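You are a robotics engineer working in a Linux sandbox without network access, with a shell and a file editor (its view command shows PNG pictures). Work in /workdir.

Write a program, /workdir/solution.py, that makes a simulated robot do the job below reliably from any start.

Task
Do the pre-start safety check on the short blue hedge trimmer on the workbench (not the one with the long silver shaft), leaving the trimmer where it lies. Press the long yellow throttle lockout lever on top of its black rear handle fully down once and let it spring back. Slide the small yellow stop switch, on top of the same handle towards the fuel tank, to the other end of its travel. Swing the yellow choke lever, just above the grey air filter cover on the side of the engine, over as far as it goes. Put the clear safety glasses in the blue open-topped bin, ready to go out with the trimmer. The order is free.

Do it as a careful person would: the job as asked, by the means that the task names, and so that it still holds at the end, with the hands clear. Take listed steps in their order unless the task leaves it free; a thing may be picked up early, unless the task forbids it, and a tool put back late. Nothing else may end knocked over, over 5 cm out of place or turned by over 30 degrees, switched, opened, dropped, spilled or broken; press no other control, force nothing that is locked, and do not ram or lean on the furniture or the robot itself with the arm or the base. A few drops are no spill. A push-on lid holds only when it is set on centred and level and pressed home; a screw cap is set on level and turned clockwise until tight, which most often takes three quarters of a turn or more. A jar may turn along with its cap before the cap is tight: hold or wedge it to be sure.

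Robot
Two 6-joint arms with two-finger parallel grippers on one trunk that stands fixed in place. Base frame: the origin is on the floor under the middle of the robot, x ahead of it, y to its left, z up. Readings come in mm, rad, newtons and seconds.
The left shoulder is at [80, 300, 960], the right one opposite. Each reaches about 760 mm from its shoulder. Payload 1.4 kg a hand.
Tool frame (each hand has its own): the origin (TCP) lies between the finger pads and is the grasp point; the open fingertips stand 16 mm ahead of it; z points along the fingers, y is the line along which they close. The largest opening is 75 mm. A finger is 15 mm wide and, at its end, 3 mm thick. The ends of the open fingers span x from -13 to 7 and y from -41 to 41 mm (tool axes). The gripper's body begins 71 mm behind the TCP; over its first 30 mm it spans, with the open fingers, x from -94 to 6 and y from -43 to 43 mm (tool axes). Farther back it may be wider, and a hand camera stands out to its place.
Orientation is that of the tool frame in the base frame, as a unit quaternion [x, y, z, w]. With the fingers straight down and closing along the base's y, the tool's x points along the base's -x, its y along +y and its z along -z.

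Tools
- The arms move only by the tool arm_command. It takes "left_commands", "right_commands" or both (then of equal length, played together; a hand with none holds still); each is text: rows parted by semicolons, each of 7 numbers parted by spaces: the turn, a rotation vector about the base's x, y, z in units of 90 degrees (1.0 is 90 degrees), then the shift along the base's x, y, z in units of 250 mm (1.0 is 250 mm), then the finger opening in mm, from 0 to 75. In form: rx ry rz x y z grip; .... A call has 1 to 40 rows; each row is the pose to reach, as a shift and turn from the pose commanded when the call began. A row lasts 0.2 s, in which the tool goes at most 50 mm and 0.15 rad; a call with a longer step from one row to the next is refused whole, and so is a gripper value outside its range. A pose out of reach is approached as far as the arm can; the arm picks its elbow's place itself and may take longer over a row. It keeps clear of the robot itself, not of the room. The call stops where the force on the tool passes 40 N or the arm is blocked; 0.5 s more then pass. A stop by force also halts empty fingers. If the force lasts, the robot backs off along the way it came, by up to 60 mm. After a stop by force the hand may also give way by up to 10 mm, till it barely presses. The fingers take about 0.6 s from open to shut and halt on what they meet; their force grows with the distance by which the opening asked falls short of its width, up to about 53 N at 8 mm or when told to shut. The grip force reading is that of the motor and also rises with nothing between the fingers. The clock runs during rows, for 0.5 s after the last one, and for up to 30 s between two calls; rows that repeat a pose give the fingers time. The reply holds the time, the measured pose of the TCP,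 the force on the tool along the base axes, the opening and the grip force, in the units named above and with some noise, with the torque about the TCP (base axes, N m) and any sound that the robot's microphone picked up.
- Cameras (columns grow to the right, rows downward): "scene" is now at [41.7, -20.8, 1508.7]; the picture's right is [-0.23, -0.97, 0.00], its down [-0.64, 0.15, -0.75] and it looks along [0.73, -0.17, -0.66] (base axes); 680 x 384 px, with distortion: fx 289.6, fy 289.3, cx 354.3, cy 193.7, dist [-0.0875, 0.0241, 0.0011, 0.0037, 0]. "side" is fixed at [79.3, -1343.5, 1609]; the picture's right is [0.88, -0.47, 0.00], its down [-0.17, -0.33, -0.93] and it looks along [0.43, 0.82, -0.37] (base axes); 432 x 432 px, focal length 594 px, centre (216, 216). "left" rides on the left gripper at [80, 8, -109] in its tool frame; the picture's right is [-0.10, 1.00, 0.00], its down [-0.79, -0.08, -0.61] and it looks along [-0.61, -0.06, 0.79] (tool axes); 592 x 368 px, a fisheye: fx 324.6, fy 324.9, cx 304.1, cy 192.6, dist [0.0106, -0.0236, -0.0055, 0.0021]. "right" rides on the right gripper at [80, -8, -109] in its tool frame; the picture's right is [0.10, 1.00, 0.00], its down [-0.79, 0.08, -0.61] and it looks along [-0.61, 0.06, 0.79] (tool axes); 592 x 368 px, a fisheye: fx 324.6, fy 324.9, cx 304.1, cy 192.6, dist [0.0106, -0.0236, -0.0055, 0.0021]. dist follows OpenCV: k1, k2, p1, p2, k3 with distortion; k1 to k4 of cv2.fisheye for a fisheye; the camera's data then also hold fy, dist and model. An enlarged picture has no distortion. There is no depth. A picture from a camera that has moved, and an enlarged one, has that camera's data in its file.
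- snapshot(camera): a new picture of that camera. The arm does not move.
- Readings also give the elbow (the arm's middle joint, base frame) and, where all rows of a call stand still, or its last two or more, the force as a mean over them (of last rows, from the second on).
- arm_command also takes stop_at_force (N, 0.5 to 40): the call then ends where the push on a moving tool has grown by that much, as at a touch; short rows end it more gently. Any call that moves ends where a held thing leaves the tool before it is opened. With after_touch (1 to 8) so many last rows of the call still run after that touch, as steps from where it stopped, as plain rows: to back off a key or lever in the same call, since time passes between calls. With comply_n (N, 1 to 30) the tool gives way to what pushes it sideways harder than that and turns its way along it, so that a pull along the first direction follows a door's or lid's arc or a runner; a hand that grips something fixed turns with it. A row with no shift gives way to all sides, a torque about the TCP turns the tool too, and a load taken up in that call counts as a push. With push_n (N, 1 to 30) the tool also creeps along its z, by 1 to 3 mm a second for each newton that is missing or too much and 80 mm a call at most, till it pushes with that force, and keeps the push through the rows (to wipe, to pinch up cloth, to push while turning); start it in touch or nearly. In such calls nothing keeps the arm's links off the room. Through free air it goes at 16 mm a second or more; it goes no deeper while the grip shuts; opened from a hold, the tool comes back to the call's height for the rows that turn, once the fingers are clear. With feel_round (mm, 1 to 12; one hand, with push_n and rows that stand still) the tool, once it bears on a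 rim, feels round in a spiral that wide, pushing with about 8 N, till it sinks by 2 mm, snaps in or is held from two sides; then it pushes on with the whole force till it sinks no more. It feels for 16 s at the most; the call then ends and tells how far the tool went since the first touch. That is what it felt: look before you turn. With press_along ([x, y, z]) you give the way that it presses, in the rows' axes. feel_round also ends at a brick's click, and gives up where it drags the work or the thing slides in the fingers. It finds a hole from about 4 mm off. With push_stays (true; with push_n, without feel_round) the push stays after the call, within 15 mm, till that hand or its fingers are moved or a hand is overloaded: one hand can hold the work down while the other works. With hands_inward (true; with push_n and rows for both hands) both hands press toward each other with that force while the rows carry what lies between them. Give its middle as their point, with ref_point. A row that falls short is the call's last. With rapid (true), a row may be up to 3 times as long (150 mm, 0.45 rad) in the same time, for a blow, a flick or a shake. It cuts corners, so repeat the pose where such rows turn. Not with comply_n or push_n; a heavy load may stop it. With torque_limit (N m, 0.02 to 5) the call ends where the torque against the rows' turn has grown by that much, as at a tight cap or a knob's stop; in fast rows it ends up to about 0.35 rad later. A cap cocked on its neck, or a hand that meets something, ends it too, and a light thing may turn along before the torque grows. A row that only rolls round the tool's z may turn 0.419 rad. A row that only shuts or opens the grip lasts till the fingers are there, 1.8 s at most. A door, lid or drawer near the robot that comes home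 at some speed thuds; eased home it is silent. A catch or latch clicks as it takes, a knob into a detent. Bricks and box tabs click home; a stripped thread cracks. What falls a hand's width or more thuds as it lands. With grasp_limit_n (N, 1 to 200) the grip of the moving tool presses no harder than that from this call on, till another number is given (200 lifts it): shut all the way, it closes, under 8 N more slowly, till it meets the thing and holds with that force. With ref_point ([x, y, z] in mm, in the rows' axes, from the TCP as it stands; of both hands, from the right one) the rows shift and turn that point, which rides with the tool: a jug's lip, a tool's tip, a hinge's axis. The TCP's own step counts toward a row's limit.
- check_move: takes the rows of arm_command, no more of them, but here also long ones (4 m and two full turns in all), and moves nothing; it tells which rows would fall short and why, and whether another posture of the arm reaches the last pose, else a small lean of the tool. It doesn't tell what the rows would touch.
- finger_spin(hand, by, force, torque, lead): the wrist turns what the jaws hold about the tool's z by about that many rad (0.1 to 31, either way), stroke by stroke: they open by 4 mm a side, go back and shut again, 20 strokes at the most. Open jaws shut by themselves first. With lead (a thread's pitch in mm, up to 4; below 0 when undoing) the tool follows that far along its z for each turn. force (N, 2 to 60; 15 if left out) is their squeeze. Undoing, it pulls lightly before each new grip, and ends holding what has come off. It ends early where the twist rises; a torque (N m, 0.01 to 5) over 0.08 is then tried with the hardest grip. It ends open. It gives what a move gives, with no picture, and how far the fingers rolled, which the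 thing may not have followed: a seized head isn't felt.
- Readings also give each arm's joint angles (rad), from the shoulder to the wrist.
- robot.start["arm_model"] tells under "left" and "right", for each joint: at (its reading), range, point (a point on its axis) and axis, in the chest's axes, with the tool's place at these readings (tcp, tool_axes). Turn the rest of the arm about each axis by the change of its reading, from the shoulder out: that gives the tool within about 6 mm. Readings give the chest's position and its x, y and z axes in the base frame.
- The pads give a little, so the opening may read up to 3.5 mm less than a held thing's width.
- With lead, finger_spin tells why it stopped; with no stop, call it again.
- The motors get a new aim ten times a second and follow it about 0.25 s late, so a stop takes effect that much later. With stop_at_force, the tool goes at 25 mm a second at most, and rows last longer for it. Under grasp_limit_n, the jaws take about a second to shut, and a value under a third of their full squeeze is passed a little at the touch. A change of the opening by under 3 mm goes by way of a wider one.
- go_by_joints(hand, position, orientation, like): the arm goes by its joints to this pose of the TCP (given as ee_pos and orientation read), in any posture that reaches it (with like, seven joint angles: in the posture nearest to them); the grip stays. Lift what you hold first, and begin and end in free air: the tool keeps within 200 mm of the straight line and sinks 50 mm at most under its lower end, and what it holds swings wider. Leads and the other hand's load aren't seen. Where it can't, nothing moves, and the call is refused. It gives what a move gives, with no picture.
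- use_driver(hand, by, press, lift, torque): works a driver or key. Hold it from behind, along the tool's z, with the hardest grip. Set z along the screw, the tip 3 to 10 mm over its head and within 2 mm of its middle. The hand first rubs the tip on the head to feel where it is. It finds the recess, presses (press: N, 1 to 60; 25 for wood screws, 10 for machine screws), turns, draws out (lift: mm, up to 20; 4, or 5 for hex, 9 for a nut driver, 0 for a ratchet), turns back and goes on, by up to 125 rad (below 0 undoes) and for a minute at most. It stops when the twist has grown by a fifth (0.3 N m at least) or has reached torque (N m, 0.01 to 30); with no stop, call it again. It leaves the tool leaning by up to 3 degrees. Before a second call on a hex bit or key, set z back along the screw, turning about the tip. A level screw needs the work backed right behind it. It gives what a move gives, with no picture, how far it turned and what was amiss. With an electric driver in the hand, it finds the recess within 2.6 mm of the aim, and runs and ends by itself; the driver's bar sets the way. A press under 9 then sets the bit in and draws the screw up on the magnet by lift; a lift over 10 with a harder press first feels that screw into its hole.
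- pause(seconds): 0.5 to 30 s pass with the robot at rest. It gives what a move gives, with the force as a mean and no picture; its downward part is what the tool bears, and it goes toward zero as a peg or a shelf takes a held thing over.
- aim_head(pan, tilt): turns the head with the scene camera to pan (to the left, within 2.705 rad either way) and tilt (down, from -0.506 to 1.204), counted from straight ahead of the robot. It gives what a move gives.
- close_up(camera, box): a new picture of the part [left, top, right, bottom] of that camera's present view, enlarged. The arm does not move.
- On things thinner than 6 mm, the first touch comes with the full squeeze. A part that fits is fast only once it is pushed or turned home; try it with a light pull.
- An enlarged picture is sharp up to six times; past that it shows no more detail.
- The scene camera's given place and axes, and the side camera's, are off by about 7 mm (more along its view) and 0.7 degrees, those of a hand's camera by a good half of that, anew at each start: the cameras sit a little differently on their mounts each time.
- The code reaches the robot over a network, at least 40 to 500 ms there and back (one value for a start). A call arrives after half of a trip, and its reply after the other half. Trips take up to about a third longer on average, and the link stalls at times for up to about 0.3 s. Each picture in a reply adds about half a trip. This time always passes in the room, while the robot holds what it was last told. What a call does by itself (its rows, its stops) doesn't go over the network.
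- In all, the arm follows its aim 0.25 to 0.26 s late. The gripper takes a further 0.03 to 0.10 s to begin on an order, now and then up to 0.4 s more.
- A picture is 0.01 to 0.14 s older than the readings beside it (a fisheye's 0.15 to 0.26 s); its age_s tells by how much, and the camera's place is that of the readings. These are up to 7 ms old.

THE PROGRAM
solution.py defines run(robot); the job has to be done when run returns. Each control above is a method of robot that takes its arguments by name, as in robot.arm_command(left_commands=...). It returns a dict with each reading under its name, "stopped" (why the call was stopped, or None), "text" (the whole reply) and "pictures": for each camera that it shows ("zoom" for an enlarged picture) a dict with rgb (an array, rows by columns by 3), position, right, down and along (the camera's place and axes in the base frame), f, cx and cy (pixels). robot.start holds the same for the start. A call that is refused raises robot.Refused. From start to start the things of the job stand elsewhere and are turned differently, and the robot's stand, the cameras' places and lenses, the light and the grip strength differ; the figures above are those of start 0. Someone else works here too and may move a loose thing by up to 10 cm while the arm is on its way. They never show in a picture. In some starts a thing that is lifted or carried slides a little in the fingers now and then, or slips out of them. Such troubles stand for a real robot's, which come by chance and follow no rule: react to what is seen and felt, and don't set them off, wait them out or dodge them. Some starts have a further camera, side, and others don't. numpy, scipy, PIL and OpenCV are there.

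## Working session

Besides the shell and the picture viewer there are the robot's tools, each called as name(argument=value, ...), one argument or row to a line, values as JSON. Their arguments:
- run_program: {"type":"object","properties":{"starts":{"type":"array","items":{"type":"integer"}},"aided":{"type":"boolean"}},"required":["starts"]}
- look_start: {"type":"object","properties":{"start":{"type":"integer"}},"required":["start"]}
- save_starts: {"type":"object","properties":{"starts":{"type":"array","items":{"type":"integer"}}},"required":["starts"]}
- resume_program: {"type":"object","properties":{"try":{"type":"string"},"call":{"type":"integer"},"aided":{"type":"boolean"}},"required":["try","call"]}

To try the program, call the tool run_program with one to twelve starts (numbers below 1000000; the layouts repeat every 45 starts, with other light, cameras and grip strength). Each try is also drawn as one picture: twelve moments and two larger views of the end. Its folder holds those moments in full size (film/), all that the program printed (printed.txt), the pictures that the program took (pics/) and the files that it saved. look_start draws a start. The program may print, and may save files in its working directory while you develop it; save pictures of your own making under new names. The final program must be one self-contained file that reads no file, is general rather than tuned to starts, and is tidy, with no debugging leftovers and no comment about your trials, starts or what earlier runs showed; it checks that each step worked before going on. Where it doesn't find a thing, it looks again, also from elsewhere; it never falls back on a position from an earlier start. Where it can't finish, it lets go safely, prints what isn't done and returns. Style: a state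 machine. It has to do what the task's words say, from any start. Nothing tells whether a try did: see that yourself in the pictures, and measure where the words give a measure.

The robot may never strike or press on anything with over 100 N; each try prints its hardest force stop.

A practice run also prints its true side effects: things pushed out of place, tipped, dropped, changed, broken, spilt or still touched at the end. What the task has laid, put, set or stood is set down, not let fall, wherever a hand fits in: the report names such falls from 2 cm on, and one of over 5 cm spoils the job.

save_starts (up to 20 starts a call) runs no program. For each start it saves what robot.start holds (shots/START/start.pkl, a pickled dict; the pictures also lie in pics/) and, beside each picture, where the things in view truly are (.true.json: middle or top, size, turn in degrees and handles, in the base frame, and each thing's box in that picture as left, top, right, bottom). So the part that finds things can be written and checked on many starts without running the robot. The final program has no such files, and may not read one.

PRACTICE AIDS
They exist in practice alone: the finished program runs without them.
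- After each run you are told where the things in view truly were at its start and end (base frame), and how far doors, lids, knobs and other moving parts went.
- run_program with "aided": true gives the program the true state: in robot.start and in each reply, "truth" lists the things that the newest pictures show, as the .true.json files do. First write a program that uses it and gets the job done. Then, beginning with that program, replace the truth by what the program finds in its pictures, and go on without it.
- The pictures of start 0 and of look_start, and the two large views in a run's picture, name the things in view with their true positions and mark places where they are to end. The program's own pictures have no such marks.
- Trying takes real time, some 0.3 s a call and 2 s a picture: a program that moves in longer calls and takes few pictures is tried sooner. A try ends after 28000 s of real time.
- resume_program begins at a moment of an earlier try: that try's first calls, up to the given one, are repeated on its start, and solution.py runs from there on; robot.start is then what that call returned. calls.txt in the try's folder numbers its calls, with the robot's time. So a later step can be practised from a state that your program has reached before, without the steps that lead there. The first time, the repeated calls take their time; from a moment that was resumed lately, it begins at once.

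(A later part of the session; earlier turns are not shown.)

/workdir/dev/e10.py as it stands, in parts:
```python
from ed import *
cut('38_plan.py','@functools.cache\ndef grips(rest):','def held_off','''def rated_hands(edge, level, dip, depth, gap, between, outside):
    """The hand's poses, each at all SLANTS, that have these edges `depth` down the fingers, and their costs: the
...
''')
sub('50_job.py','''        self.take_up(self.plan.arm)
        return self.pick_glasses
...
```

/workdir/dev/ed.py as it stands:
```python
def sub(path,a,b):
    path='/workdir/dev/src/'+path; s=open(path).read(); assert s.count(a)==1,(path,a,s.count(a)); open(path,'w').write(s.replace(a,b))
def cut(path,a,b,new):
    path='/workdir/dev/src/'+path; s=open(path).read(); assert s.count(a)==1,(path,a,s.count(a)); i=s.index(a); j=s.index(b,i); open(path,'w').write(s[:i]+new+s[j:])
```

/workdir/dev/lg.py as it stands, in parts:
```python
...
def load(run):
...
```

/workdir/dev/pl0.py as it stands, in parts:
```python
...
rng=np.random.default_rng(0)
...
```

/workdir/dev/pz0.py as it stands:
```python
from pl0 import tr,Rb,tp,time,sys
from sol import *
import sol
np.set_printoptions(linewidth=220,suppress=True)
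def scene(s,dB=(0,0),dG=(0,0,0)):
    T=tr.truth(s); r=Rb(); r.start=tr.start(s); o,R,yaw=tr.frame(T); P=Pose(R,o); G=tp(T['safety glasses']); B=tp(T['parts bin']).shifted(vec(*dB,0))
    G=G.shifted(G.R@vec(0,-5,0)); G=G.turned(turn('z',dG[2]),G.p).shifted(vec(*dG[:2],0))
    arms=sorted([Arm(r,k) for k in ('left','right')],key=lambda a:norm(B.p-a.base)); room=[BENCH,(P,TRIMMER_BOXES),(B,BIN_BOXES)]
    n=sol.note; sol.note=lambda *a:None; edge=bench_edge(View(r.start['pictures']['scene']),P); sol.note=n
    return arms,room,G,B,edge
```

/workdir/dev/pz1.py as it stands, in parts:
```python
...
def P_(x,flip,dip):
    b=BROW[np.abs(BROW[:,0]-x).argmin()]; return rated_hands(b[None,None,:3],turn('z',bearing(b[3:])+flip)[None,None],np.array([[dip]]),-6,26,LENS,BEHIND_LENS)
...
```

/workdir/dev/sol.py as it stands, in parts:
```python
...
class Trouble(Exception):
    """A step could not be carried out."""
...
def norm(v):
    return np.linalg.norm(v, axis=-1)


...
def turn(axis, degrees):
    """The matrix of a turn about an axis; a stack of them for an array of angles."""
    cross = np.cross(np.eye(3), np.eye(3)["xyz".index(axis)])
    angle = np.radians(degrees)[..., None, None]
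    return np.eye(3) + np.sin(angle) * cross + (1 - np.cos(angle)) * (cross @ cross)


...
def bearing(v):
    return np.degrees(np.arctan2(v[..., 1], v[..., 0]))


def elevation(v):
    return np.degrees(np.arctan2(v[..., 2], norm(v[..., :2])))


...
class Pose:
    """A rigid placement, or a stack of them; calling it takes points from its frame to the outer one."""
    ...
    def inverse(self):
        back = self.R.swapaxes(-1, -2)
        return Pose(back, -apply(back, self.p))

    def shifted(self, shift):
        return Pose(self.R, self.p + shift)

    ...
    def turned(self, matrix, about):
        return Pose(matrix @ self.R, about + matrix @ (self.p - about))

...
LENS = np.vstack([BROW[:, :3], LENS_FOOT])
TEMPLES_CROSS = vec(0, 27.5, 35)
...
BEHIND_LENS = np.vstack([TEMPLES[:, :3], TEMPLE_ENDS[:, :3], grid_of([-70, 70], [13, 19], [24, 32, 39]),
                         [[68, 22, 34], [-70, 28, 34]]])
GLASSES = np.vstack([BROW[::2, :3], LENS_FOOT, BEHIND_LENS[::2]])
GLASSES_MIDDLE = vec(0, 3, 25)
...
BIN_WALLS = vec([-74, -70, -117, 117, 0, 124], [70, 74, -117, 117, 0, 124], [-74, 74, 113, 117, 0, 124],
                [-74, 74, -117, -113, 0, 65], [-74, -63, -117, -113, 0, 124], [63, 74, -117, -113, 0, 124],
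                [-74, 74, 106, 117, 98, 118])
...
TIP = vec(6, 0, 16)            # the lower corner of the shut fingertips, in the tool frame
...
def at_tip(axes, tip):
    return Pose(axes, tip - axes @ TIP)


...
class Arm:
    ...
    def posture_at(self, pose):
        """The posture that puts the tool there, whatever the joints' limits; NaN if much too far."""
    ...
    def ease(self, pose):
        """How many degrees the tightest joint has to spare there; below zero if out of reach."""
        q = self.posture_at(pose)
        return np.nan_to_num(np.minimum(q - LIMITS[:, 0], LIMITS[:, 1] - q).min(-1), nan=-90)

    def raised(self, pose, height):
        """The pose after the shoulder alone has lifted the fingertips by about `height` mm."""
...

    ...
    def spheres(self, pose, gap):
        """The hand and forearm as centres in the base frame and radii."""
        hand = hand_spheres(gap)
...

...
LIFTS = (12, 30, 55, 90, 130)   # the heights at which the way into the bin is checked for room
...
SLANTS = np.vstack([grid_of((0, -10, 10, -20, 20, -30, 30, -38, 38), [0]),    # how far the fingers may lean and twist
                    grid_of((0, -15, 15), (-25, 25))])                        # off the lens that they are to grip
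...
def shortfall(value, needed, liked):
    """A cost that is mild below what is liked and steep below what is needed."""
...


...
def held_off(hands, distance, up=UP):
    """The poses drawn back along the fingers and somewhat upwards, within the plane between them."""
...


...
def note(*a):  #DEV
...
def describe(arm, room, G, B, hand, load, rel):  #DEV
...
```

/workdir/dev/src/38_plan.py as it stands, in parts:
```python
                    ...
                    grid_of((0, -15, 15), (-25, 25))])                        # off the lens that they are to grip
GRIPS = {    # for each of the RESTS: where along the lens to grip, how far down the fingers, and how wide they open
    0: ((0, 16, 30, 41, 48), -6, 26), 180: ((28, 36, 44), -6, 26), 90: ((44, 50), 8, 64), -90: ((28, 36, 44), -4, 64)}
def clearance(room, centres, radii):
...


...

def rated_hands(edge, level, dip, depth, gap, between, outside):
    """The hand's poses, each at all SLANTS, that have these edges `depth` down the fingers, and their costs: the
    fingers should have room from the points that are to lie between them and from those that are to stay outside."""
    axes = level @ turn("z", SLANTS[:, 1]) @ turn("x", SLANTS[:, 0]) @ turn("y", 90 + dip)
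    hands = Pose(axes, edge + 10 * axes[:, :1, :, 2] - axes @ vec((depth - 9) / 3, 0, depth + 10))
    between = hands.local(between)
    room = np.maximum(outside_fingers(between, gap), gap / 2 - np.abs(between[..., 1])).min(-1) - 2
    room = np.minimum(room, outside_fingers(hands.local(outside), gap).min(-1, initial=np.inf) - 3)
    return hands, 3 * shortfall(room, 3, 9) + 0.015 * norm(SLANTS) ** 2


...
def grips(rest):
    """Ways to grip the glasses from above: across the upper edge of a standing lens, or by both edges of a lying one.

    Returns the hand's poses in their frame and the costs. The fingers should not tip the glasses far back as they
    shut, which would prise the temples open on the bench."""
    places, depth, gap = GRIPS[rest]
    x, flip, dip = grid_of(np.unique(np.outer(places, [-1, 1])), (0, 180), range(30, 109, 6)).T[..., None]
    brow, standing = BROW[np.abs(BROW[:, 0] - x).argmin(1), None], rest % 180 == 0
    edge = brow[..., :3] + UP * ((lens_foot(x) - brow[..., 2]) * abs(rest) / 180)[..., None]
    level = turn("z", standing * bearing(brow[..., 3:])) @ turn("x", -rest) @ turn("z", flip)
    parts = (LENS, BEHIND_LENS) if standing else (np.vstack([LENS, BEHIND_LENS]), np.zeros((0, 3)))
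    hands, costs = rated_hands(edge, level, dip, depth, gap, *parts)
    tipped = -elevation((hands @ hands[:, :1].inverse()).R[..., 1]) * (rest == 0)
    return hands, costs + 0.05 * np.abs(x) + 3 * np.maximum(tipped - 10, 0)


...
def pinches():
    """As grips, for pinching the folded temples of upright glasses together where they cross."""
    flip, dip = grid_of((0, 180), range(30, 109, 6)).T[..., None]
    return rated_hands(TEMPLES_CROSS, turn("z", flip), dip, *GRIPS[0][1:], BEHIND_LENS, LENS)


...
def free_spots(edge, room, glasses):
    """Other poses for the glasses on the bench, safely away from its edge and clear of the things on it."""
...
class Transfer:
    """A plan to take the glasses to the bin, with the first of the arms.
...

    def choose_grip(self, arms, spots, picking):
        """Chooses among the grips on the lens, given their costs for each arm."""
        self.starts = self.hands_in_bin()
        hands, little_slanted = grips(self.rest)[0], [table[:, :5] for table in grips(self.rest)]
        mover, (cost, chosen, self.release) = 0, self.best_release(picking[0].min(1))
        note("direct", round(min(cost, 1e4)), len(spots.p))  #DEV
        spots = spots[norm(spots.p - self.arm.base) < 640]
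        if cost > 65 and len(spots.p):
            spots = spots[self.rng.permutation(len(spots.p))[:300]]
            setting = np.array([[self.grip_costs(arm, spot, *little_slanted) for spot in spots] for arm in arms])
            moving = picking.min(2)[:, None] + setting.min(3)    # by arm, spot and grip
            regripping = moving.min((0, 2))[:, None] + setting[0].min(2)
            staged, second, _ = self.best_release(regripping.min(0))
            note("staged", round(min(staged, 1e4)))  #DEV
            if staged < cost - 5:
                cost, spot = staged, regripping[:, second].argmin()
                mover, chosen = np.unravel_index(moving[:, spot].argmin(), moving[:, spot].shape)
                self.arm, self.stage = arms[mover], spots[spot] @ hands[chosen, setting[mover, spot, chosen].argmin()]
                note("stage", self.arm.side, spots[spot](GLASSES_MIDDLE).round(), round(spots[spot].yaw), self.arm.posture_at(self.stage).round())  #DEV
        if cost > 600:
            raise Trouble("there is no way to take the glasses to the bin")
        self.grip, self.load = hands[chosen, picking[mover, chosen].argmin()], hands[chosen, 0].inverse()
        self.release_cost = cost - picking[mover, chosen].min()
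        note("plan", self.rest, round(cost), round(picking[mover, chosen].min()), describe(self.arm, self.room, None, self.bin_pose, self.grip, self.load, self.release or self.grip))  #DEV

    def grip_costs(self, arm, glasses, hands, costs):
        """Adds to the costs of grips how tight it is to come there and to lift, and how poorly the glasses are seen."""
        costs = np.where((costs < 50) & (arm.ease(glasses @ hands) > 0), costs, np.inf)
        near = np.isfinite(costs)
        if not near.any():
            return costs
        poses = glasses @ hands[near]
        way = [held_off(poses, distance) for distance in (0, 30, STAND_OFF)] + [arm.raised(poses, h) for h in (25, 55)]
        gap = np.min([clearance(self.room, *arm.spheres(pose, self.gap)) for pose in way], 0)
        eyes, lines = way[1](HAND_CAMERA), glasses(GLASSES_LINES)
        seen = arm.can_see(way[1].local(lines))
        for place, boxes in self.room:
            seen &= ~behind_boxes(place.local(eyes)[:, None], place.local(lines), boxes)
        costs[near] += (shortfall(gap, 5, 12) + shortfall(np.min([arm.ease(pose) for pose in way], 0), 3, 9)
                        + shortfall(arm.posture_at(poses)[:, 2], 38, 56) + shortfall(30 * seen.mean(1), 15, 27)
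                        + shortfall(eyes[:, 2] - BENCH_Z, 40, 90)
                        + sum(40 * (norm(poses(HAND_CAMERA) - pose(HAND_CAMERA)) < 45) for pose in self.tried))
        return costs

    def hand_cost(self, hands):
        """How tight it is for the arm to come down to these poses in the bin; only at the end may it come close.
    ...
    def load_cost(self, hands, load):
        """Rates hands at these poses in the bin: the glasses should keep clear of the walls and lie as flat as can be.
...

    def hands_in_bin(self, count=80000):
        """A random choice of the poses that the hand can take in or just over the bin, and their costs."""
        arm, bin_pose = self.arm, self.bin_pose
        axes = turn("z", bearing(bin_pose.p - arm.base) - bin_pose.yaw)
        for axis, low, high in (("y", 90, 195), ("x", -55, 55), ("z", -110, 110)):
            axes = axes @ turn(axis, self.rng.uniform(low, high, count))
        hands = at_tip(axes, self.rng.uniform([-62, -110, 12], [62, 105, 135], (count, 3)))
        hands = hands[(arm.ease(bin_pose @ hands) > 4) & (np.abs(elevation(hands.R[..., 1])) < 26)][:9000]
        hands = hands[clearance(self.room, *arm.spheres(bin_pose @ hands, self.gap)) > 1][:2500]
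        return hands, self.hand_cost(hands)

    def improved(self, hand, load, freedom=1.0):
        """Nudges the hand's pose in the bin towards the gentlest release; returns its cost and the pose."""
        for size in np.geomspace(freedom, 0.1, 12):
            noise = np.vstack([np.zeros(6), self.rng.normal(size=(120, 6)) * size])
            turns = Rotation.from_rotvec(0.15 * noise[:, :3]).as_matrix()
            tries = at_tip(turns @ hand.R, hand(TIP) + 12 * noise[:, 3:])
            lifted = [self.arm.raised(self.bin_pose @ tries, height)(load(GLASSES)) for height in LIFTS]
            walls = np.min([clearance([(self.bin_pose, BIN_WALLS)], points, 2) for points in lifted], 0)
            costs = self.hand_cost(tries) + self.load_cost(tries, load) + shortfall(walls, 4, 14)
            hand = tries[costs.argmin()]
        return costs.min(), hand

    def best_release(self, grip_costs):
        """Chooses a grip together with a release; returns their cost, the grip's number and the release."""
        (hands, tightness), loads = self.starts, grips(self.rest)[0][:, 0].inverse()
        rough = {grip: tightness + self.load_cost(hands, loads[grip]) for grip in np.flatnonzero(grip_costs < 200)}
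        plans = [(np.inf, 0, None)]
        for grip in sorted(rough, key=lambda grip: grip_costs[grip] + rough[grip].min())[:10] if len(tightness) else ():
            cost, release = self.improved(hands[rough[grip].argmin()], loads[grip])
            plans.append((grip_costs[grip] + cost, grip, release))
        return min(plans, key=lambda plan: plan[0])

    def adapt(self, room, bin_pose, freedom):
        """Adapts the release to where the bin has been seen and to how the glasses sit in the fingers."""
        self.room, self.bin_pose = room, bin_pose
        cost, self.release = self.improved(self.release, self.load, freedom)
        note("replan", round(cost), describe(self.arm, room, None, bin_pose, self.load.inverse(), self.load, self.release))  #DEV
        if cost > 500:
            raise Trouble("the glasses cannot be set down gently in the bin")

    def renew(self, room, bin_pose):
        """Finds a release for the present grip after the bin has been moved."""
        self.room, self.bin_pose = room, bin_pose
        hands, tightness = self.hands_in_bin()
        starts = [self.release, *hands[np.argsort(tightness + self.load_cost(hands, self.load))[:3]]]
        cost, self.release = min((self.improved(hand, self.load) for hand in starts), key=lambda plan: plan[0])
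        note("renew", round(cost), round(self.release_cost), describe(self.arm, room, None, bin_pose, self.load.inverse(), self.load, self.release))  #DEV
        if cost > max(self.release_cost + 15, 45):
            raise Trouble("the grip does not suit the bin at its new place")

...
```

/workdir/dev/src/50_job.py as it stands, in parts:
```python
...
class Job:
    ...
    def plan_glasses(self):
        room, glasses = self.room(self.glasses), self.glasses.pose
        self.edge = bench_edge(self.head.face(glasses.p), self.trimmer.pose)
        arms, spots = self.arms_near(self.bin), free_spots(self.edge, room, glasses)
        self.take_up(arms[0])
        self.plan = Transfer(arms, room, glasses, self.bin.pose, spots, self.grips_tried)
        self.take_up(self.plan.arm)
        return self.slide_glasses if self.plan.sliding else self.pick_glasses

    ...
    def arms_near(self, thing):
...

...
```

```bash
cd /workdir/dev; cp -r src src_066; python3 - <<'EOF'
from ed import *
f='38_plan.py'
cut(f,'''    def choose_grip(self''','''    def grip_costs(self''','''    def choose_grip(self, arms, spots, picking):
        """Chooses among the grips on the lens, given their costs for each arm, together with a release."""
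        hands, costs = grips(self.rest)
        (starts, tightness), loads = self.hands_in_bin(), hands[:, 0].inverse()
        rough = np.array([tightness + self.load_cost(starts, load) for load in loads])

        def best_releases(grip_costs, count):
            best = np.argsort(grip_costs + rough.min(1))[:count]
            return best, *zip(*(self.improved(starts[rough[grip].argmin()], loads[grip]) for grip in best))

        best, releasing, releases = best_releases(picking[0].min(1), 10)
        totals = picking[0, best].min(1) + releasing
        cost, mover, chosen = totals.min(), 0, best[totals.argmin()]
        self.release_cost, self.release = releasing[totals.argmin()], releases[totals.argmin()]
        note("direct", round(min(cost, 1e4)), len(spots.p), len(tightness), describe(self.arm, self.room, None, self.bin_pose, hands[chosen, 0], loads[chosen], self.release))  #DEV
        if cost > 65 and len(spots.p):
            best, releasing, _ = best_releases(costs.min(1), 16)
            note("ideal", np.sort(releasing)[::3].round())  #DEV
            staged, *way = self.best_stage(arms, spots, picking, (hands[best], costs[best] + np.c_[[*releasing]]))
            if staged < cost - 5 - 8 * len(self.tried):
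                cost, (mover, chosen, self.stage) = staged, way
                note("stage", arms[mover].side, (self.stage @ loads[chosen])(GLASSES_MIDDLE).round(), arms[mover].posture_at(self.stage).round())  #DEV
        if cost > 600:
            raise Trouble("there is no way to take the glasses to the bin")
        self.arm, self.grip, self.load = arms[mover], hands[chosen, picking[mover, chosen].argmin()], loads[chosen]
        note("plan", self.rest, round(cost), round(picking[mover, chosen].min()), describe(self.arm, self.room, None, self.bin_pose, self.grip, self.load, self.release))  #DEV

    def best_stage(self, arms, spots, picking, onward):
        """Chooses where to set the glasses down so that one of the `onward` grips can be taken, even if they come to
        lie a little askew. Returns the cost of it all, the numbers of the arm and the grip, and the hand's pose."""
        def regripping(spot):
            return self.grip_costs(self.arm, spot, *onward).min()

        hands, costs = (table[:, :5] for table in grips(self.rest))
        plans = []
        for spot in sorted(spots, key=regripping)[:40]:
            askew = [regripping(spot.turned(turn("z", yaw), spot.p).shifted([ahead, 0, 0])) for yaw, ahead in ASKEW]
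            setting = np.array([self.grip_costs(arm, spot, hands, costs) for arm in arms])
            moving = picking.min(2) + setting.min(2)
            mover, grip = np.unravel_index(moving.argmin(), moving.shape)
            plans.append((np.minimum(askew, 300).mean() + moving.min() / 2, mover, grip,
                          spot @ hands[grip, setting[mover, grip].argmin()], spot, askew, moving.min()))
        p = min(plans, key=lambda plan: plan[0]); note("staged", round(min(p[0], 1e4)), p[4](GLASSES_MIDDLE).round(), round(p[4].yaw), np.round(p[5]), np.round(p[6]))  #DEV
        return min(plans, key=lambda plan: plan[0])[:4]

''')
sub(f,"costs = np.where((costs < 50) & (arm.ease(glasses @ hands) > 0), costs, np.inf)","costs = np.where(arm.ease(glasses @ hands) > 0, costs, np.inf)")
sub(f,'''    return hands, costs + 0.05 * np.abs(x) + 3 * np.maximum(tipped - 10, 0)
''','''    return hands, usable(costs + 0.05 * np.abs(x) + 3 * np.maximum(tipped - 10, 0))
''')
sub(f,'''    return rated_hands(TEMPLES_CROSS, turn("z", flip), dip, *GRIPS[0][1:], BEHIND_LENS, LENS)
''','''    hands, costs = rated_hands(TEMPLES_CROSS, turn("z", flip), dip, *GRIPS[0][1:], BEHIND_LENS, LENS)
    return hands, usable(costs)
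''')
sub(f,'''def rated_hands(''','''def usable(costs):
    return np.where(costs < 50, costs, np.inf)


def rated_hands(''')
sub(f,'''GRIPS = {  ''','''ASKEW = ((0, 0), (-10, 6), (10, 6))    # how far glasses that are set down may turn and come to lie farther off
GRIPS = {  ''')
cut(f,'''    def hands_in_bin(self''','''    def improved(self''','''    def hands_in_bin(self):
        """A random choice of the poses that the hand can take in or just over the bin, and their costs."""
        arm, bin_pose = self.arm, self.bin_pose
        for count in (60000, 300000):
            axes = turn("z", bearing(bin_pose.p - arm.base) - bin_pose.yaw)
            for axis, low, high in (("y", 90, 195), ("x", -55, 55), ("z", -110, 110)):
                axes = axes @ turn(axis, self.rng.uniform(low, high, count))
            hands = at_tip(axes, self.rng.uniform([-62, -110, 12], [62, 105, 135], (count, 3)))
            hands = hands[np.abs(elevation(hands.R[..., 1])) < 26]
            hands = hands[arm.ease(bin_pose @ hands) > 4][:count // 10]
            hands = hands[clearance(self.room, *arm.spheres(bin_pose @ hands, self.gap)) > 1][:2000]
            if len(hands.p) > 800:
                break
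        if not len(hands.p):
            raise Trouble("the bin is out of reach")
        return hands, self.hand_cost(hands)

''')
cut(f,'''    def best_release(self''','''    def adapt(self''','')
sub('50_job.py','''        arms, spots = self.arms_near(self.bin), free_spots(self.edge, room, glasses)
''','''        arms, spots = self.arms_near(self.bin), free_spots(self.edge, room, glasses)
''')
sub(f,'''        if cost > 65 and len(spots.p):
''','''        spots = spots[norm(spots.p - self.arm.base) < 640]
        if cost > 65 and len(spots.p):
''')
EOF
./build.sh; cat > pz4.py <<'EOF'
from pz0 import *
import io,contextlib,re,resource
for a in sys.argv[1:]:
    s,*d=map(int,a.split(',')); t0=time.time()
    arms,room,G,B,edge=scene(s,(d+[0,0])[:2],(d[2:]+[0,0,0])[:3])
    f=io.StringIO()
    with contextlib.redirect_stdout(f):
        try:
            t=Transfer(arms,room,G,B,free_spots(edge,room,G),[])
        except Trouble as e: print(e)
    print(a,f"{time.time()-t0:.0f}s {resource.getrusage(0).ru_maxrss//1000}MB",re.sub(r' q=None| q=\[.*?\]| back=\S+| fwd=\S+| tilt=\S+| roll=\S+','',' | '.join(f.getvalue().split('\n')[1:])),flush=True)
EOF
python3 pz4.py 44 24 36 0 > o1.txt & python3 pz4.py 23 28 31 30 > o2.txt; wait; cat o1.txt o2.txt
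```

```text
44 14s 272MB direct 220 480 1705 x=27 dip=39 lean=0 -> fall=52 low=51 clear=2 | ideal [31. 34. 38. 41. 54. 90.] | staged 88 [ 630. -200.  945.] -139 [ 48. 111.  49.] 38.0 | stage right [ 631. -200.  958.] [  1.  34.  73.  41. -35. -73.] | plan 0 88 19 x=49 dip=57 lean=20 -> fall=60 low=55 clear=2 | 
24 32s 272MB direct 108 1597 1498 x=44 dip=85 lean=0 -> fall=29 low=-5 clear=2 | ideal [ 85.  96. 107. 114. 118. 143.] | staged 106 [ 507. -378.  945.] -52 [96. 97. 96.] 19.0 | plan 0 108 15 x=45 dip=85 lean=20 -> fall=29 low=-5 clear=2 | 
36 20s 272MB direct 247 797 1806 x=-28 dip=45 lean=0 -> fall=57 low=48 clear=2 | ideal [ 8. 13. 20. 24. 26. 29.] | staged 10000 [ 582. -260.  945.] -122 [19. 19. 19.] inf | plan 0 247 28 x=-28 dip=45 lean=10 -> fall=57 low=48 clear=2 | 
0 5s 272MB direct 5 1384 1004 x=18 dip=54 lean=0 -> fall=6 low=2 clear=17 | plan 0 5 2 x=17 dip=54 lean=10 -> fall=6 low=2 clear=17 | 
23 21s 214MB direct 178 1134 788 x=38 dip=64 lean=0 -> fall=37 low=12 clear=2 | ideal [ 62.  74.  99. 132. 139. 166.] | staged 103 [ 570. -286.  945.] -107 [77. 77. 81.] 49.0 | stage right [ 571. -286.  954.] [ 7. 32. 73. 60. 38. 98.] | plan 0 103 36 x=29 dip=56 lean=20 -> fall=43 low=23 clear=2 | 
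28 22s 266MB direct 109 831 1476 x=45 dip=85 lean=0 -> fall=29 low=3 clear=1 | ideal [ 34.  39.  46.  56.  81. 114.] | staged 59 [ 570. -299.  945.] -71 [49. 49. 49.] 18.0 | stage right [ 571. -299.  954.] [ -6.  32.  73.  60. -38. -99.] | plan 0 59 4 x=-29 dip=56 lean=0 -> fall=48 low=33 clear=1 | 
31 18s 266MB direct 137 1662 1016 x=-46 dip=80 lean=0 -> fall=37 low=14 clear=1 | ideal [ 77. 117. 126. 130. 143. 155.] | staged 101 [ 574. -359.  945.] -118 [ 92.  92. 101.] 12.0 | stage right [ 574. -359.  945.] [ -8.  40.  59.  57. -28. -47.] | plan 0 101 8 x=-29 dip=56 lean=10 -> fall=50 low=34 clear=1 | 
30 34s 321MB direct 73 1228 2000 x=38 dip=69 lean=0 -> fall=23 low=-12 clear=4 | ideal [ 1.  1.  2.  6.  8. 23.] | staged 38 [ 516. -346.  945.] 106 [13. 18. 13.] 46.0 | stage right [ 520. -346.  937.] [ -13.   33.   70.   63.  -28. -102.] | plan 0 38 6 x=-31 dip=67 lean=10 -> fall=64 low=35 clear=4 | 
```

```bash
cd /workdir/dev; cat > pz5.py <<'EOF'
from pz1 import *
for s in map(int,sys.argv[1:]):
    arms,room,G,B,edge=scene(s); t=Transfer.__new__(Transfer); t.arm,t.room,t.bin_pose,t.tried,t.rng,t.rest,t.gap=arms[0],room,B,[],np.random.default_rng(0),0,26
    hands,tight=t.hands_in_bin()
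    for x,flip in ((48,0),(-48,180)):
        H,c0=P_(x,flip,90); load=H[0,0].inverse(); c=tight+t.load_cost(hands,load); out=[]
        for i in np.argsort(c)[:5]:
            rel=hands[i]; cs=[c[i]]
            for k in range(4): cost,rel=t.improved(rel,load,1 if k==0 else 0.5); cs.append(cost)
            out.append('>'.join(f"{v:.0f}" for v in cs)+f" {rel(TIP).round().astype(int)}")
        print(s,x,*out,sep=' | ',flush=True)
EOF
python3 pz5.py 44 24 > o1.txt & python3 pz5.py 23 31 28 > o2.txt; wait; cat o1.txt o2.txt
```

```text
44 | 48 | 68>31>30>30>30 [22  0 74] | 73>33>32>31>31 [21 -5 74] | 84>38>38>37>37 [ 23 -57  80] | 87>31>31>31>31 [21 -3 74] | 110>37>37>37>36 [ 23 -53  79]
44 | -48 | 110>91>87>87>87 [ 5 66 72] | 115>51>47>47>47 [31 76 74] | 129>72>71>69>65 [32 35 71] | 142>70>70>67>66 [34 56 74] | 144>99>94>80>80 [34 17 76]
24 | 48 | 143>111>111>111>111 [  4 -32  82] | 149>118>110>110>109 [  3 -28  80] | 155>131>121>119>118 [10  5 85] | 158>111>111>102>98 [ 33 -11  85] | 158>115>111>111>111 [  0 -47  83]
24 | -48 | 139>88>88>88>88 [31  9 86] | 154>114>113>113>113 [ 1 60 83] | 159>88>88>88>86 [33 39 83] | 162>126>122>115>111 [ 4 -6 81] | 165>114>113>113>110 [ 2 -8 80]
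23 | 48 | 164>80>57>57>57 [-41  27  86] | 178>81>78>75>71 [-45  36  89] | 189>146>90>90>87 [-42  58  89] | 198>85>71>59>53 [-45  32  87] | 202>88>88>87>87 [-36  49  87]
23 | -48 | 161>141>141>141>141 [29 20 94] | 169>115>114>97>96 [ 25 -12  93] | 172>141>139>139>139 [22 22 92] | 174>140>140>139>138 [22 23 91] | 203>137>137>137>137 [24 28 89]
31 | 48 | 173>125>116>114>111 [13 -7 92] | 182>82>56>56>56 [-20 -16  87] | 186>132>101>68>67 [-14 -13  89] | 190>134>127>127>127 [12  3 89] | 192>117>86>69>69 [-17  -2  89]
31 | -48 | 147>117>114>113>113 [-13 -94  81] | 162>113>113>111>111 [ -8 -97  79] | 168>141>140>130>129 [-16 -56  84] | 182>115>111>111>111 [ -6 -99  78] | 194>146>138>130>124 [-15 -69  84]
28 | 48 | 149>82>82>82>82 [-39  74  83] | 153>108>104>104>100 [-8 63 77] | 163>104>101>101>100 [-9 58 76] | 170>103>102>102>100 [-11  60  77] | 174>106>100>99>99 [-8 62 76]
28 | -48 | 91>40>36>34>34 [-24   4  77] | 132>54>47>47>47 [-23 -56  86] | 135>37>35>34>34 [-26   8  77] | 138>36>35>35>35 [-21   0  78] | 144>39>34>33>33 [-24   4  77]
```

```bash
cd /workdir/dev; cat > pz6.py <<'EOF'
from pz1 import *
def cost_of(t,tries,load):
    lifted = [t.arm.raised(t.bin_pose @ tries, height)(load(GLASSES)) for height in LIFTS]
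    walls = np.min([clearance([(t.bin_pose, BIN_WALLS)], points, 2) for points in lifted], 0)
    return t.hand_cost(tries) + t.load_cost(tries, load) + shortfall(walls, 4, 14)
def es(t,hands,load,rounds,n,elite,s0,s1,scale=(0.15,12)):
    # one population, keeping the elite
    for size in np.geomspace(s0,s1,rounds):
        k=len(hands.p); pick=np.arange(n)%k; noise=t.rng.normal(size=(n,6))*size*(np.arange(n)>=k)[:,None]
        tries=at_tip(Rotation.from_rotvec(scale[0]*noise[:,:3]).as_matrix()@hands.R[pick],hands(TIP)[pick]+scale[1]*noise[:,3:])
        c=cost_of(t,tries,load); hands=tries[np.argsort(c)[:elite]]
    return c.min()
def de(t,hands,load,rounds,F=0.6):
    # differential evolution
    c=cost_of(t,hands,load); n=len(c)
    for r in range(rounds):
        a,b=t.rng.integers(n,size=(2,n)); best=np.argsort(c)[t.rng.integers(n//6,size=n)]
        x=np.c_[Rotation.from_matrix(hands.R@hands.R[0].T).as_rotvec(),hands(TIP)]
        y=x+F*(x[best]-x+x[a]-x[b])
        tries=at_tip(Rotation.from_rotvec(y[:,:3]).as_matrix()@hands.R[0],y[:,3:]); d=cost_of(t,tries,load); w=d<c
        hands=Pose(np.where(w[:,None,None],tries.R,hands.R),np.where(w[:,None],tries.p,hands.p)); c=np.minimum(c,d)
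    return c.min()
res={}
for s,x,flip in eval(sys.argv[1]):
    arms,room,G,B,edge=scene(s); t=Transfer.__new__(Transfer); t.arm,t.room,t.bin_pose,t.tried,t.rest,t.gap=arms[0],room,B,[],0,26
    H,c0=P_(x,flip,90); load=H[0,0].inverse(); out={}
    for seed in range(4):
        t.rng=np.random.default_rng(seed); hands,tight=t.hands_in_bin(); o=np.argsort(tight+t.load_cost(hands,load))
        for name,f in dict(old=lambda:t.improved(hands[o[0]],load)[0],es12=lambda:es(t,hands[o[:12]],load,12,120,6,1,.1),es24=lambda:es(t,hands[o[:12]],load,24,120,6,.8,.08),es24r=lambda:es(t,hands[o[:12]],load,24,120,6,.8,.08,(0.08,12)),de=lambda:de(t,hands[o[:60]],load,45)).items():
            t0=time.time(); out.setdefault(name,[]).append(round(f())); res[name]=round(time.time()-t0,2)
    print(s,x,out,flush=True)
print(res)
EOF
python3 pz6.py "[(44,48,0),(44,-48,180),(24,48,0),(24,-48,180)]" > o1.txt & python3 pz6.py "[(23,48,0),(31,48,0),(28,-48,180),(36,-48,180)]" > o2.txt; wait; cat o1.txt o2.txt
```

```text
44 48 {'old': [31, 36, 31, 37], 'es12': [34, 38, 36, 37], 'es24': [31, 31, 32, 33], 'es24r': [31, 30, 30, 31], 'de': [29, 29, 29, 30]}
44 -48 {'old': [54, 60, 121, 77], 'es12': [52, 66, 57, 64], 'es24': [51, 63, 49, 49], 'es24r': [48, 61, 47, 48], 'de': [50, 48, 46, 50]}
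24 48 {'old': [111, 111, 117, 90], 'es12': [112, 110, 95, 91], 'es24': [89, 83, 111, 92], 'es24r': [110, 110, 113, 110], 'de': [108, 85, 109, 80]}
24 -48 {'old': [113, 90, 116, 85], 'es12': [116, 97, 100, 113], 'es24': [85, 90, 109, 90], 'es24r': [90, 85, 110, 91], 'de': [109, 75, 109, 80]}
{'old': 0.27, 'es12': 0.27, 'es24': 0.55, 'es24r': 0.55, 'de': 0.75}
23 48 {'old': [80, 59, 64, 55], 'es12': [63, 62, 62, 70], 'es24': [56, 63, 56, 57], 'es24r': [55, 56, 56, 59], 'de': [55, 52, 59, 52]}
31 48 {'old': [125, 51, 76, 68], 'es12': [74, 74, 96, 92], 'es24': [52, 58, 63, 66], 'es24r': [68, 51, 63, 47], 'de': [44, 58, 75, 70]}
28 -48 {'old': [35, 106, 37, 37], 'es12': [34, 36, 49, 40], 'es24': [34, 37, 37, 33], 'es24r': [33, 34, 34, 33], 'de': [32, 32, 32, 32]}
36 -48 {'old': [26, 27, 24, 28], 'es12': [26, 26, 25, 25], 'es24': [25, 26, 24, 25], 'es24r': [26, 25, 24, 24], 'de': [23, 23, 23, 24]}
{'old': 0.29, 'es12': 0.29, 'es24': 0.56, 'es24r': 0.57, 'de': 0.77}
```

```bash
cd /workdir/dev; python3 - <<'EOF'
from ed import *
f='38_plan.py'
cut(f,'''    def improved(self''','''    def adapt(self''','''    def improved(self, hands, load, freedom=1.0):
        """Nudges these poses of the hand in the bin towards the gentlest release; returns its cost and the pose."""
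        for size in np.geomspace(0.8 * freedom, 0.08, int(8 + 14 * freedom)):
            noise = np.vstack([np.zeros((len(hands.p), 6)), self.rng.normal(size=(120, 6)) * size])
            parents = hands[np.arange(len(noise)) % len(hands.p)]
            turns = Rotation.from_rotvec(0.13 * noise[:, :3]).as_matrix()
            tries = at_tip(turns @ parents.R, parents(TIP) + 12 * noise[:, 3:])
            lifted = [self.arm.raised(self.bin_pose @ tries, height)(load(GLASSES)) for height in LIFTS]
            walls = np.min([clearance([(self.bin_pose, BIN_WALLS)], points, 2) for points in lifted], 0)
            costs = self.hand_cost(tries) + self.load_cost(tries, load) + shortfall(walls, 4, 14)
            hands = tries[np.argsort(costs)[:6]]
        return costs.min(), hands[0]

''')
sub(f,"self.improved(starts[rough[grip].argmin()], loads[grip])","self.improved(starts[np.argsort(rough[grip])[:12]], loads[grip])")
sub(f,"self.improved(self.release, self.load, freedom)","self.improved(self.release[None], self.load, freedom)")
sub(f,'''        starts = [self.release, *hands[np.argsort(tightness + self.load_cost(hands, self.load))[:3]]]
        cost, self.release = min((self.improved(hand, self.load) for hand in starts), key=lambda plan: plan[0])
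''','''        starts = [self.release[None], hands[np.argsort(tightness + self.load_cost(hands, self.load))[:12]]]
        cost, self.release = min((self.improved(hands, self.load) for hands in starts), key=lambda plan: plan[0])
''')
cut(f,'''        hands, costs = (table[:, :5] for''','''    def grip_costs(self''','''        able = np.flatnonzero(picking.min((0, 2)) < 200)
        hands, costs = (table[able, :5] for table in grips(self.rest))
        best, at_best = (np.inf, 0, 0, None), [regripping(spot) for spot in spots]
        for spot, least in sorted(zip(spots, at_best), key=lambda pair: pair[1])[:200] if len(able) else ():
            if least > best[0] - 10:
                break
            setting = np.array([self.grip_costs(arm, spot, hands, costs) for arm in arms])
            moving = picking[:, able].min(2) + setting.min(2)
            mover, grip = np.unravel_index(moving.argmin(), moving.shape)
            askew = [regripping(spot.turned(turn("z", yaw), spot.p).shifted([6, 0, 0])) for yaw in (-10, 10)]
            cost = np.minimum([least, *askew], 300).mean() + moving.min() / 2
            if cost < best[0]:
                best = cost, mover, able[grip], spot @ hands[grip, setting[mover, grip].argmin()]
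                said = ("staged", round(cost), spot(GLASSES_MIDDLE).round(), round(spot.yaw), np.round([least, *askew]), np.round(moving.min()))  #DEV
        if best[3]: note(*said)  #DEV
        return best

''')
sub(f,'''ASKEW = ((0, 0), (-10, 6), (10, 6))    # how far glasses that are set down may turn and come to lie farther off
''','')
EOF
./build.sh; python3 pz4.py 44 24 36 0 > o1.txt & python3 pz4.py 23 28 31 30 > o2.txt; wait; cat o1.txt o2.txt
```

```text
44 18s 272MB direct 216 480 1705 x=38 dip=44 lean=0 -> fall=52 low=52 clear=1 | ideal [30. 32. 38. 40. 46. 58.] | staged 88 [ 630. -200.  945.] -139 [ 48. 111.  48.] 38.0 | stage right [ 631. -200.  958.] [  1.  34.  73.  41. -35. -73.] | plan 0 88 19 x=49 dip=57 lean=20 -> fall=60 low=55 clear=1 | 
24 30s 272MB direct 103 1597 1498 x=45 dip=90 lean=0 -> fall=29 low=-2 clear=2 | ideal [ 85.  91.  99. 110. 112. 126.] | staged 105 [ 509. -288.  945.] -52 [96. 97. 97.] 17.0 | plan 0 103 14 x=46 dip=90 lean=20 -> fall=29 low=-2 clear=2 | 
36 27s 272MB direct 238 797 1806 x=-27 dip=39 lean=0 -> fall=53 low=48 clear=2 | ideal [ 5. 11. 19. 23. 23. 25.] | staged 53 [ 597. -200.  945.] -32 [38. 38. 40.] 29.0 | stage right [ 598. -199.  950.] [21. 39. 62. 60. 39. 77.] | plan 0 53 19 x=-39 dip=53 lean=10 -> fall=59 low=50 clear=2 | 
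0 7s 272MB direct 5 1384 1004 x=18 dip=54 lean=0 -> fall=6 low=2 clear=18 | plan 0 5 2 x=17 dip=54 lean=10 -> fall=6 low=2 clear=18 | 
23 24s 215MB direct 176 1134 788 x=38 dip=64 lean=0 -> fall=37 low=12 clear=2 | ideal [ 51.  65.  96. 107. 131. 164.] | staged 89 [ 570. -376.  945.] -107 [75. 71. 83.] 25.0 | stage right [ 572. -376.  953.] [ -0.  37.  67.  64.  44. 102.] | plan 0 89 8 x=18 dip=49 lean=10 -> fall=48 low=34 clear=2 | 
28 22s 266MB direct 89 831 1476 x=45 dip=85 lean=0 -> fall=26 low=-1 clear=2 | ideal [34. 36. 41. 46. 64. 94.] | staged 59 [ 570. -329.  945.] -71 [49. 50. 49.] 19.0 | stage right [ 571. -329.  951.] [ -7.  34.  71.  58. -40. -78.] | plan 0 59 10 x=-49 dip=57 lean=10 -> fall=44 low=33 clear=2 | 
31 20s 266MB direct 85 1662 1016 x=46 dip=80 lean=0 -> fall=27 low=-6 clear=2 | ideal [ 52.  93. 107. 118. 127. 134.] | staged 76 [ 574. -359.  945.] -118 [66. 66. 76.] 12.0 | stage right [ 574. -359.  945.] [ -8.  40.  59.  57. -28. -47.] | plan 0 76 8 x=-29 dip=56 lean=10 -> fall=64 low=50 clear=2 | 
30 41s 303MB direct 79 1228 2000 x=37 dip=74 lean=0 -> fall=15 low=-7 clear=1 | ideal [ 1.  1.  2.  3.  7. 20.] | staged 36 [ 516. -316.  945.] 106 [13. 17. 13.] 44.0 | stage right [ 520. -316.  937.] [ -11.   32.   71.   62.  -33. -101.] | plan 0 36 5 x=-30 dip=61 lean=10 -> fall=37 low=28 clear=1 | 
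```

```bash
cd /workdir/dev; cat > pz7.py <<'EOF'
from pz1 import *
s=int(sys.argv[1]); arms,room,G,B,edge=scene(s); arm=arms[0]; t=Transfer.__new__(Transfer); t.arm,t.room,t.bin_pose,t.tried,t.rng,t.rest,t.gap=arms[0],room,B,[],np.random.default_rng(0),0,26
spots=free_spots(edge,room,G); spots=spots[norm(spots.p-arm.base)<640]
HH=[P_(48,0,d) for d in (78,90,102)]; H=Pose(np.concatenate([h.R for h,_ in HH]),np.concatenate([h.p for h,_ in HH])); C=np.concatenate([c for _,c in HH]); 
C=C+3*np.maximum(-elevation((H@H[:,:1].inverse()).R[...,1])-10,0); C=np.where(C<50,C,np.inf)
R=[(t.grip_costs(arm,sp,H,C),sp) for sp in spots]
for c,sp in sorted(R,key=lambda r:r[0].min())[:25]:
    i,j=np.unravel_index(c.argmin(),c.shape); p=sp@H[i,j]; way=[held_off(p,d) for d in (0,30,70)]+[arm.raised(p,h) for h in (25,55)]
    print(round(min(c.min(),9999)),sp(GLASSES_MIDDLE)[:2].round(),round(sp.yaw),'dip',78+12*i,SLANTS[j],'c0',round(min(999,C[i,j])),'q',arm.posture_at(p).round(),'ease',[round(arm.ease(w)) for w in way],'gap',[round(min(clearance([it],*arm.spheres(w,26)) for w in way)) for it in room])
print(len(spots.p), np.unique(spots(GLASSES_MIDDLE)[:,:2].round(-1),axis=0).tolist())
EOF
python3 pz7.py 44
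```

```text
13 [ 630. -200.] -139 dip 102 [20  0] c0 13 q [  2.  37.  67.  53.  -6. 105.] ease [10, 10, 10, 10, 10] gap [17, 63, 32]
13 [ 645. -200.] -139 dip 102 [20  0] c0 13 q [  2.  41.  60.  56.  -6. 105.] ease [10, 10, 10, 10, 10] gap [17, 53, 17]
33 [ 630. -590.] -139 dip 78 [38  0] c0 31 q [-35.  48.  54.  39.  -1.  73.] ease [30, 34, 38, 30, 30] gap [11, 354, 72]
9999 [ 615. -620.] -124 dip 78 [0 0] c0 10 q [-35.  nan  nan  nan  10.  53.] ease [-90, -90, -90, -90, -90] gap [-100, -100, -100]
9999 [ 615. -620.] -109 dip 78 [0 0] c0 10 q [-35.  nan  nan  nan   8.  38.] ease [-90, -90, -90, -90, -90] gap [-100, -100, -100]
9999 [ 615. -620.] -94 dip 78 [0 0] c0 10 q [-34.  nan  nan  nan   5.  24.] ease [-90, -90, -90, -90, -90] gap [-100, -100, -100]
9999 [ 615. -620.] -79 dip 78 [0 0] c0 10 q [-34.  nan  nan  nan   2.  10.] ease [-90, -90, -90, -90, -90] gap [-100, -100, -100]
9999 [ 615. -590.] -64 dip 78 [0 0] c0 10 q [-31.  nan  nan  nan  -0.  -2.] ease [-90, -90, -90, -90, -90] gap [-100, -100, -100]
9999 [ 615. -590.] -49 dip 78 [0 0] c0 10 q [-30.  nan  nan  nan  -3. -16.] ease [-90, -90, -90, -90, -90] gap [-100, -100, -100]
9999 [ 615. -590.] 86 dip 78 [0 0] c0 10 q [ -23.   nan   nan   nan   -7. -145.] ease [-90, -90, -90, -90, -90] gap [-100, -100, -100]
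9999 [ 615. -590.] 101 dip 78 [0 0] c0 10 q [ -23.   nan   nan   nan   -4. -160.] ease [-90, -90, -90, -90, -90] gap [-100, -100, -100]
9999 [ 615. -560.] -64 dip 78 [0 0] c0 10 q [-28.  nan  nan  nan   0.   0.] ease [-90, -90, -90, -90, -90] gap [-100, -100, -100]
9999 [ 615. -560.] -49 dip 78 [0 0] c0 10 q [-27.  nan  nan  nan  -3. -13.] ease [-90, -90, -90, -90, -90] gap [-100, -100, -100]
9999 [ 615. -560.] 101 dip 78 [0 0] c0 10 q [ -21.   nan   nan   nan   -5. -157.] ease [-90, -90, -90, -90, -90] gap [-100, -100, -100]
9999 [ 615. -200.] -49 dip 78 [0 0] c0 10 q [ 6. nan nan nan  4. 19.] ease [-90, -90, -90, -90, -90] gap [-100, -100, -100]
9999 [ 615. -170.] -49 dip 78 [0 0] c0 10 q [ 8. nan nan nan  4. 22.] ease [-90, -90, -90, -90, -90] gap [-100, -100, -100]
9999 [ 615. -170.] 101 dip 78 [0 0] c0 10 q [  18.   nan   nan   nan  -11. -118.] ease [-90, -90, -90, -90, -90] gap [-100, -100, -100]
9999 [ 630. -590.] -64 dip 78 [0 0] c0 10 q [-30.  nan  nan  nan  -0.  -1.] ease [-90, -90, -90, -90, -90] gap [-100, -100, -100]
9999 [ 630. -590.] -49 dip 78 [0 0] c0 10 q [-29.  nan  nan  nan  -3. -15.] ease [-90, -90, -90, -90, -90] gap [-100, -100, -100]
9999 [ 630. -200.] -49 dip 78 [0 0] c0 10 q [ 5. nan nan nan  4. 19.] ease [-90, -90, -90, -90, -90] gap [-100, -100, -100]
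9999 [ 630. -200.] -34 dip 78 [0 0] c0 10 q [ 6. nan nan nan  1.  5.] ease [-90, -90, -90, -90, -90] gap [-100, -100, -100]
9999 [ 645. -200.] -169 dip 78 [0 0] c0 10 q [ 10.  nan  nan  nan   7. 145.] ease [-90, -90, -90, -90, -90] gap [-100, -100, -100]
9999 [ 645. -200.] -154 dip 78 [0 0] c0 10 q [  9.  nan  nan  nan   9. 128.] ease [-90, -90, -90, -90, -90] gap [-100, -100, -100]
9999 [ 645. -200.] -34 dip 78 [0 0] c0 10 q [ 6. nan nan nan  1.  5.] ease [-90, -90, -90, -90, -90] gap [-100, -100, -100]
9999 [ 645. -200.] -19 dip 78 [0 0] c0 10 q [ 7. nan nan nan -2. -9.] ease [-90, -90, -90, -90, -90] gap [-100, -100, -100]
45 [[620.0, -620.0], [620.0, -590.0], [620.0, -560.0], [620.0, -200.0], [620.0, -170.0], [630.0, -590.0], [630.0, -200.0], [640.0, -200.0], [650.0, -200.0], [660.0, -200.0], [670.0, -200.0], [680.0, -200.0], [690.0, -200.0]]
```

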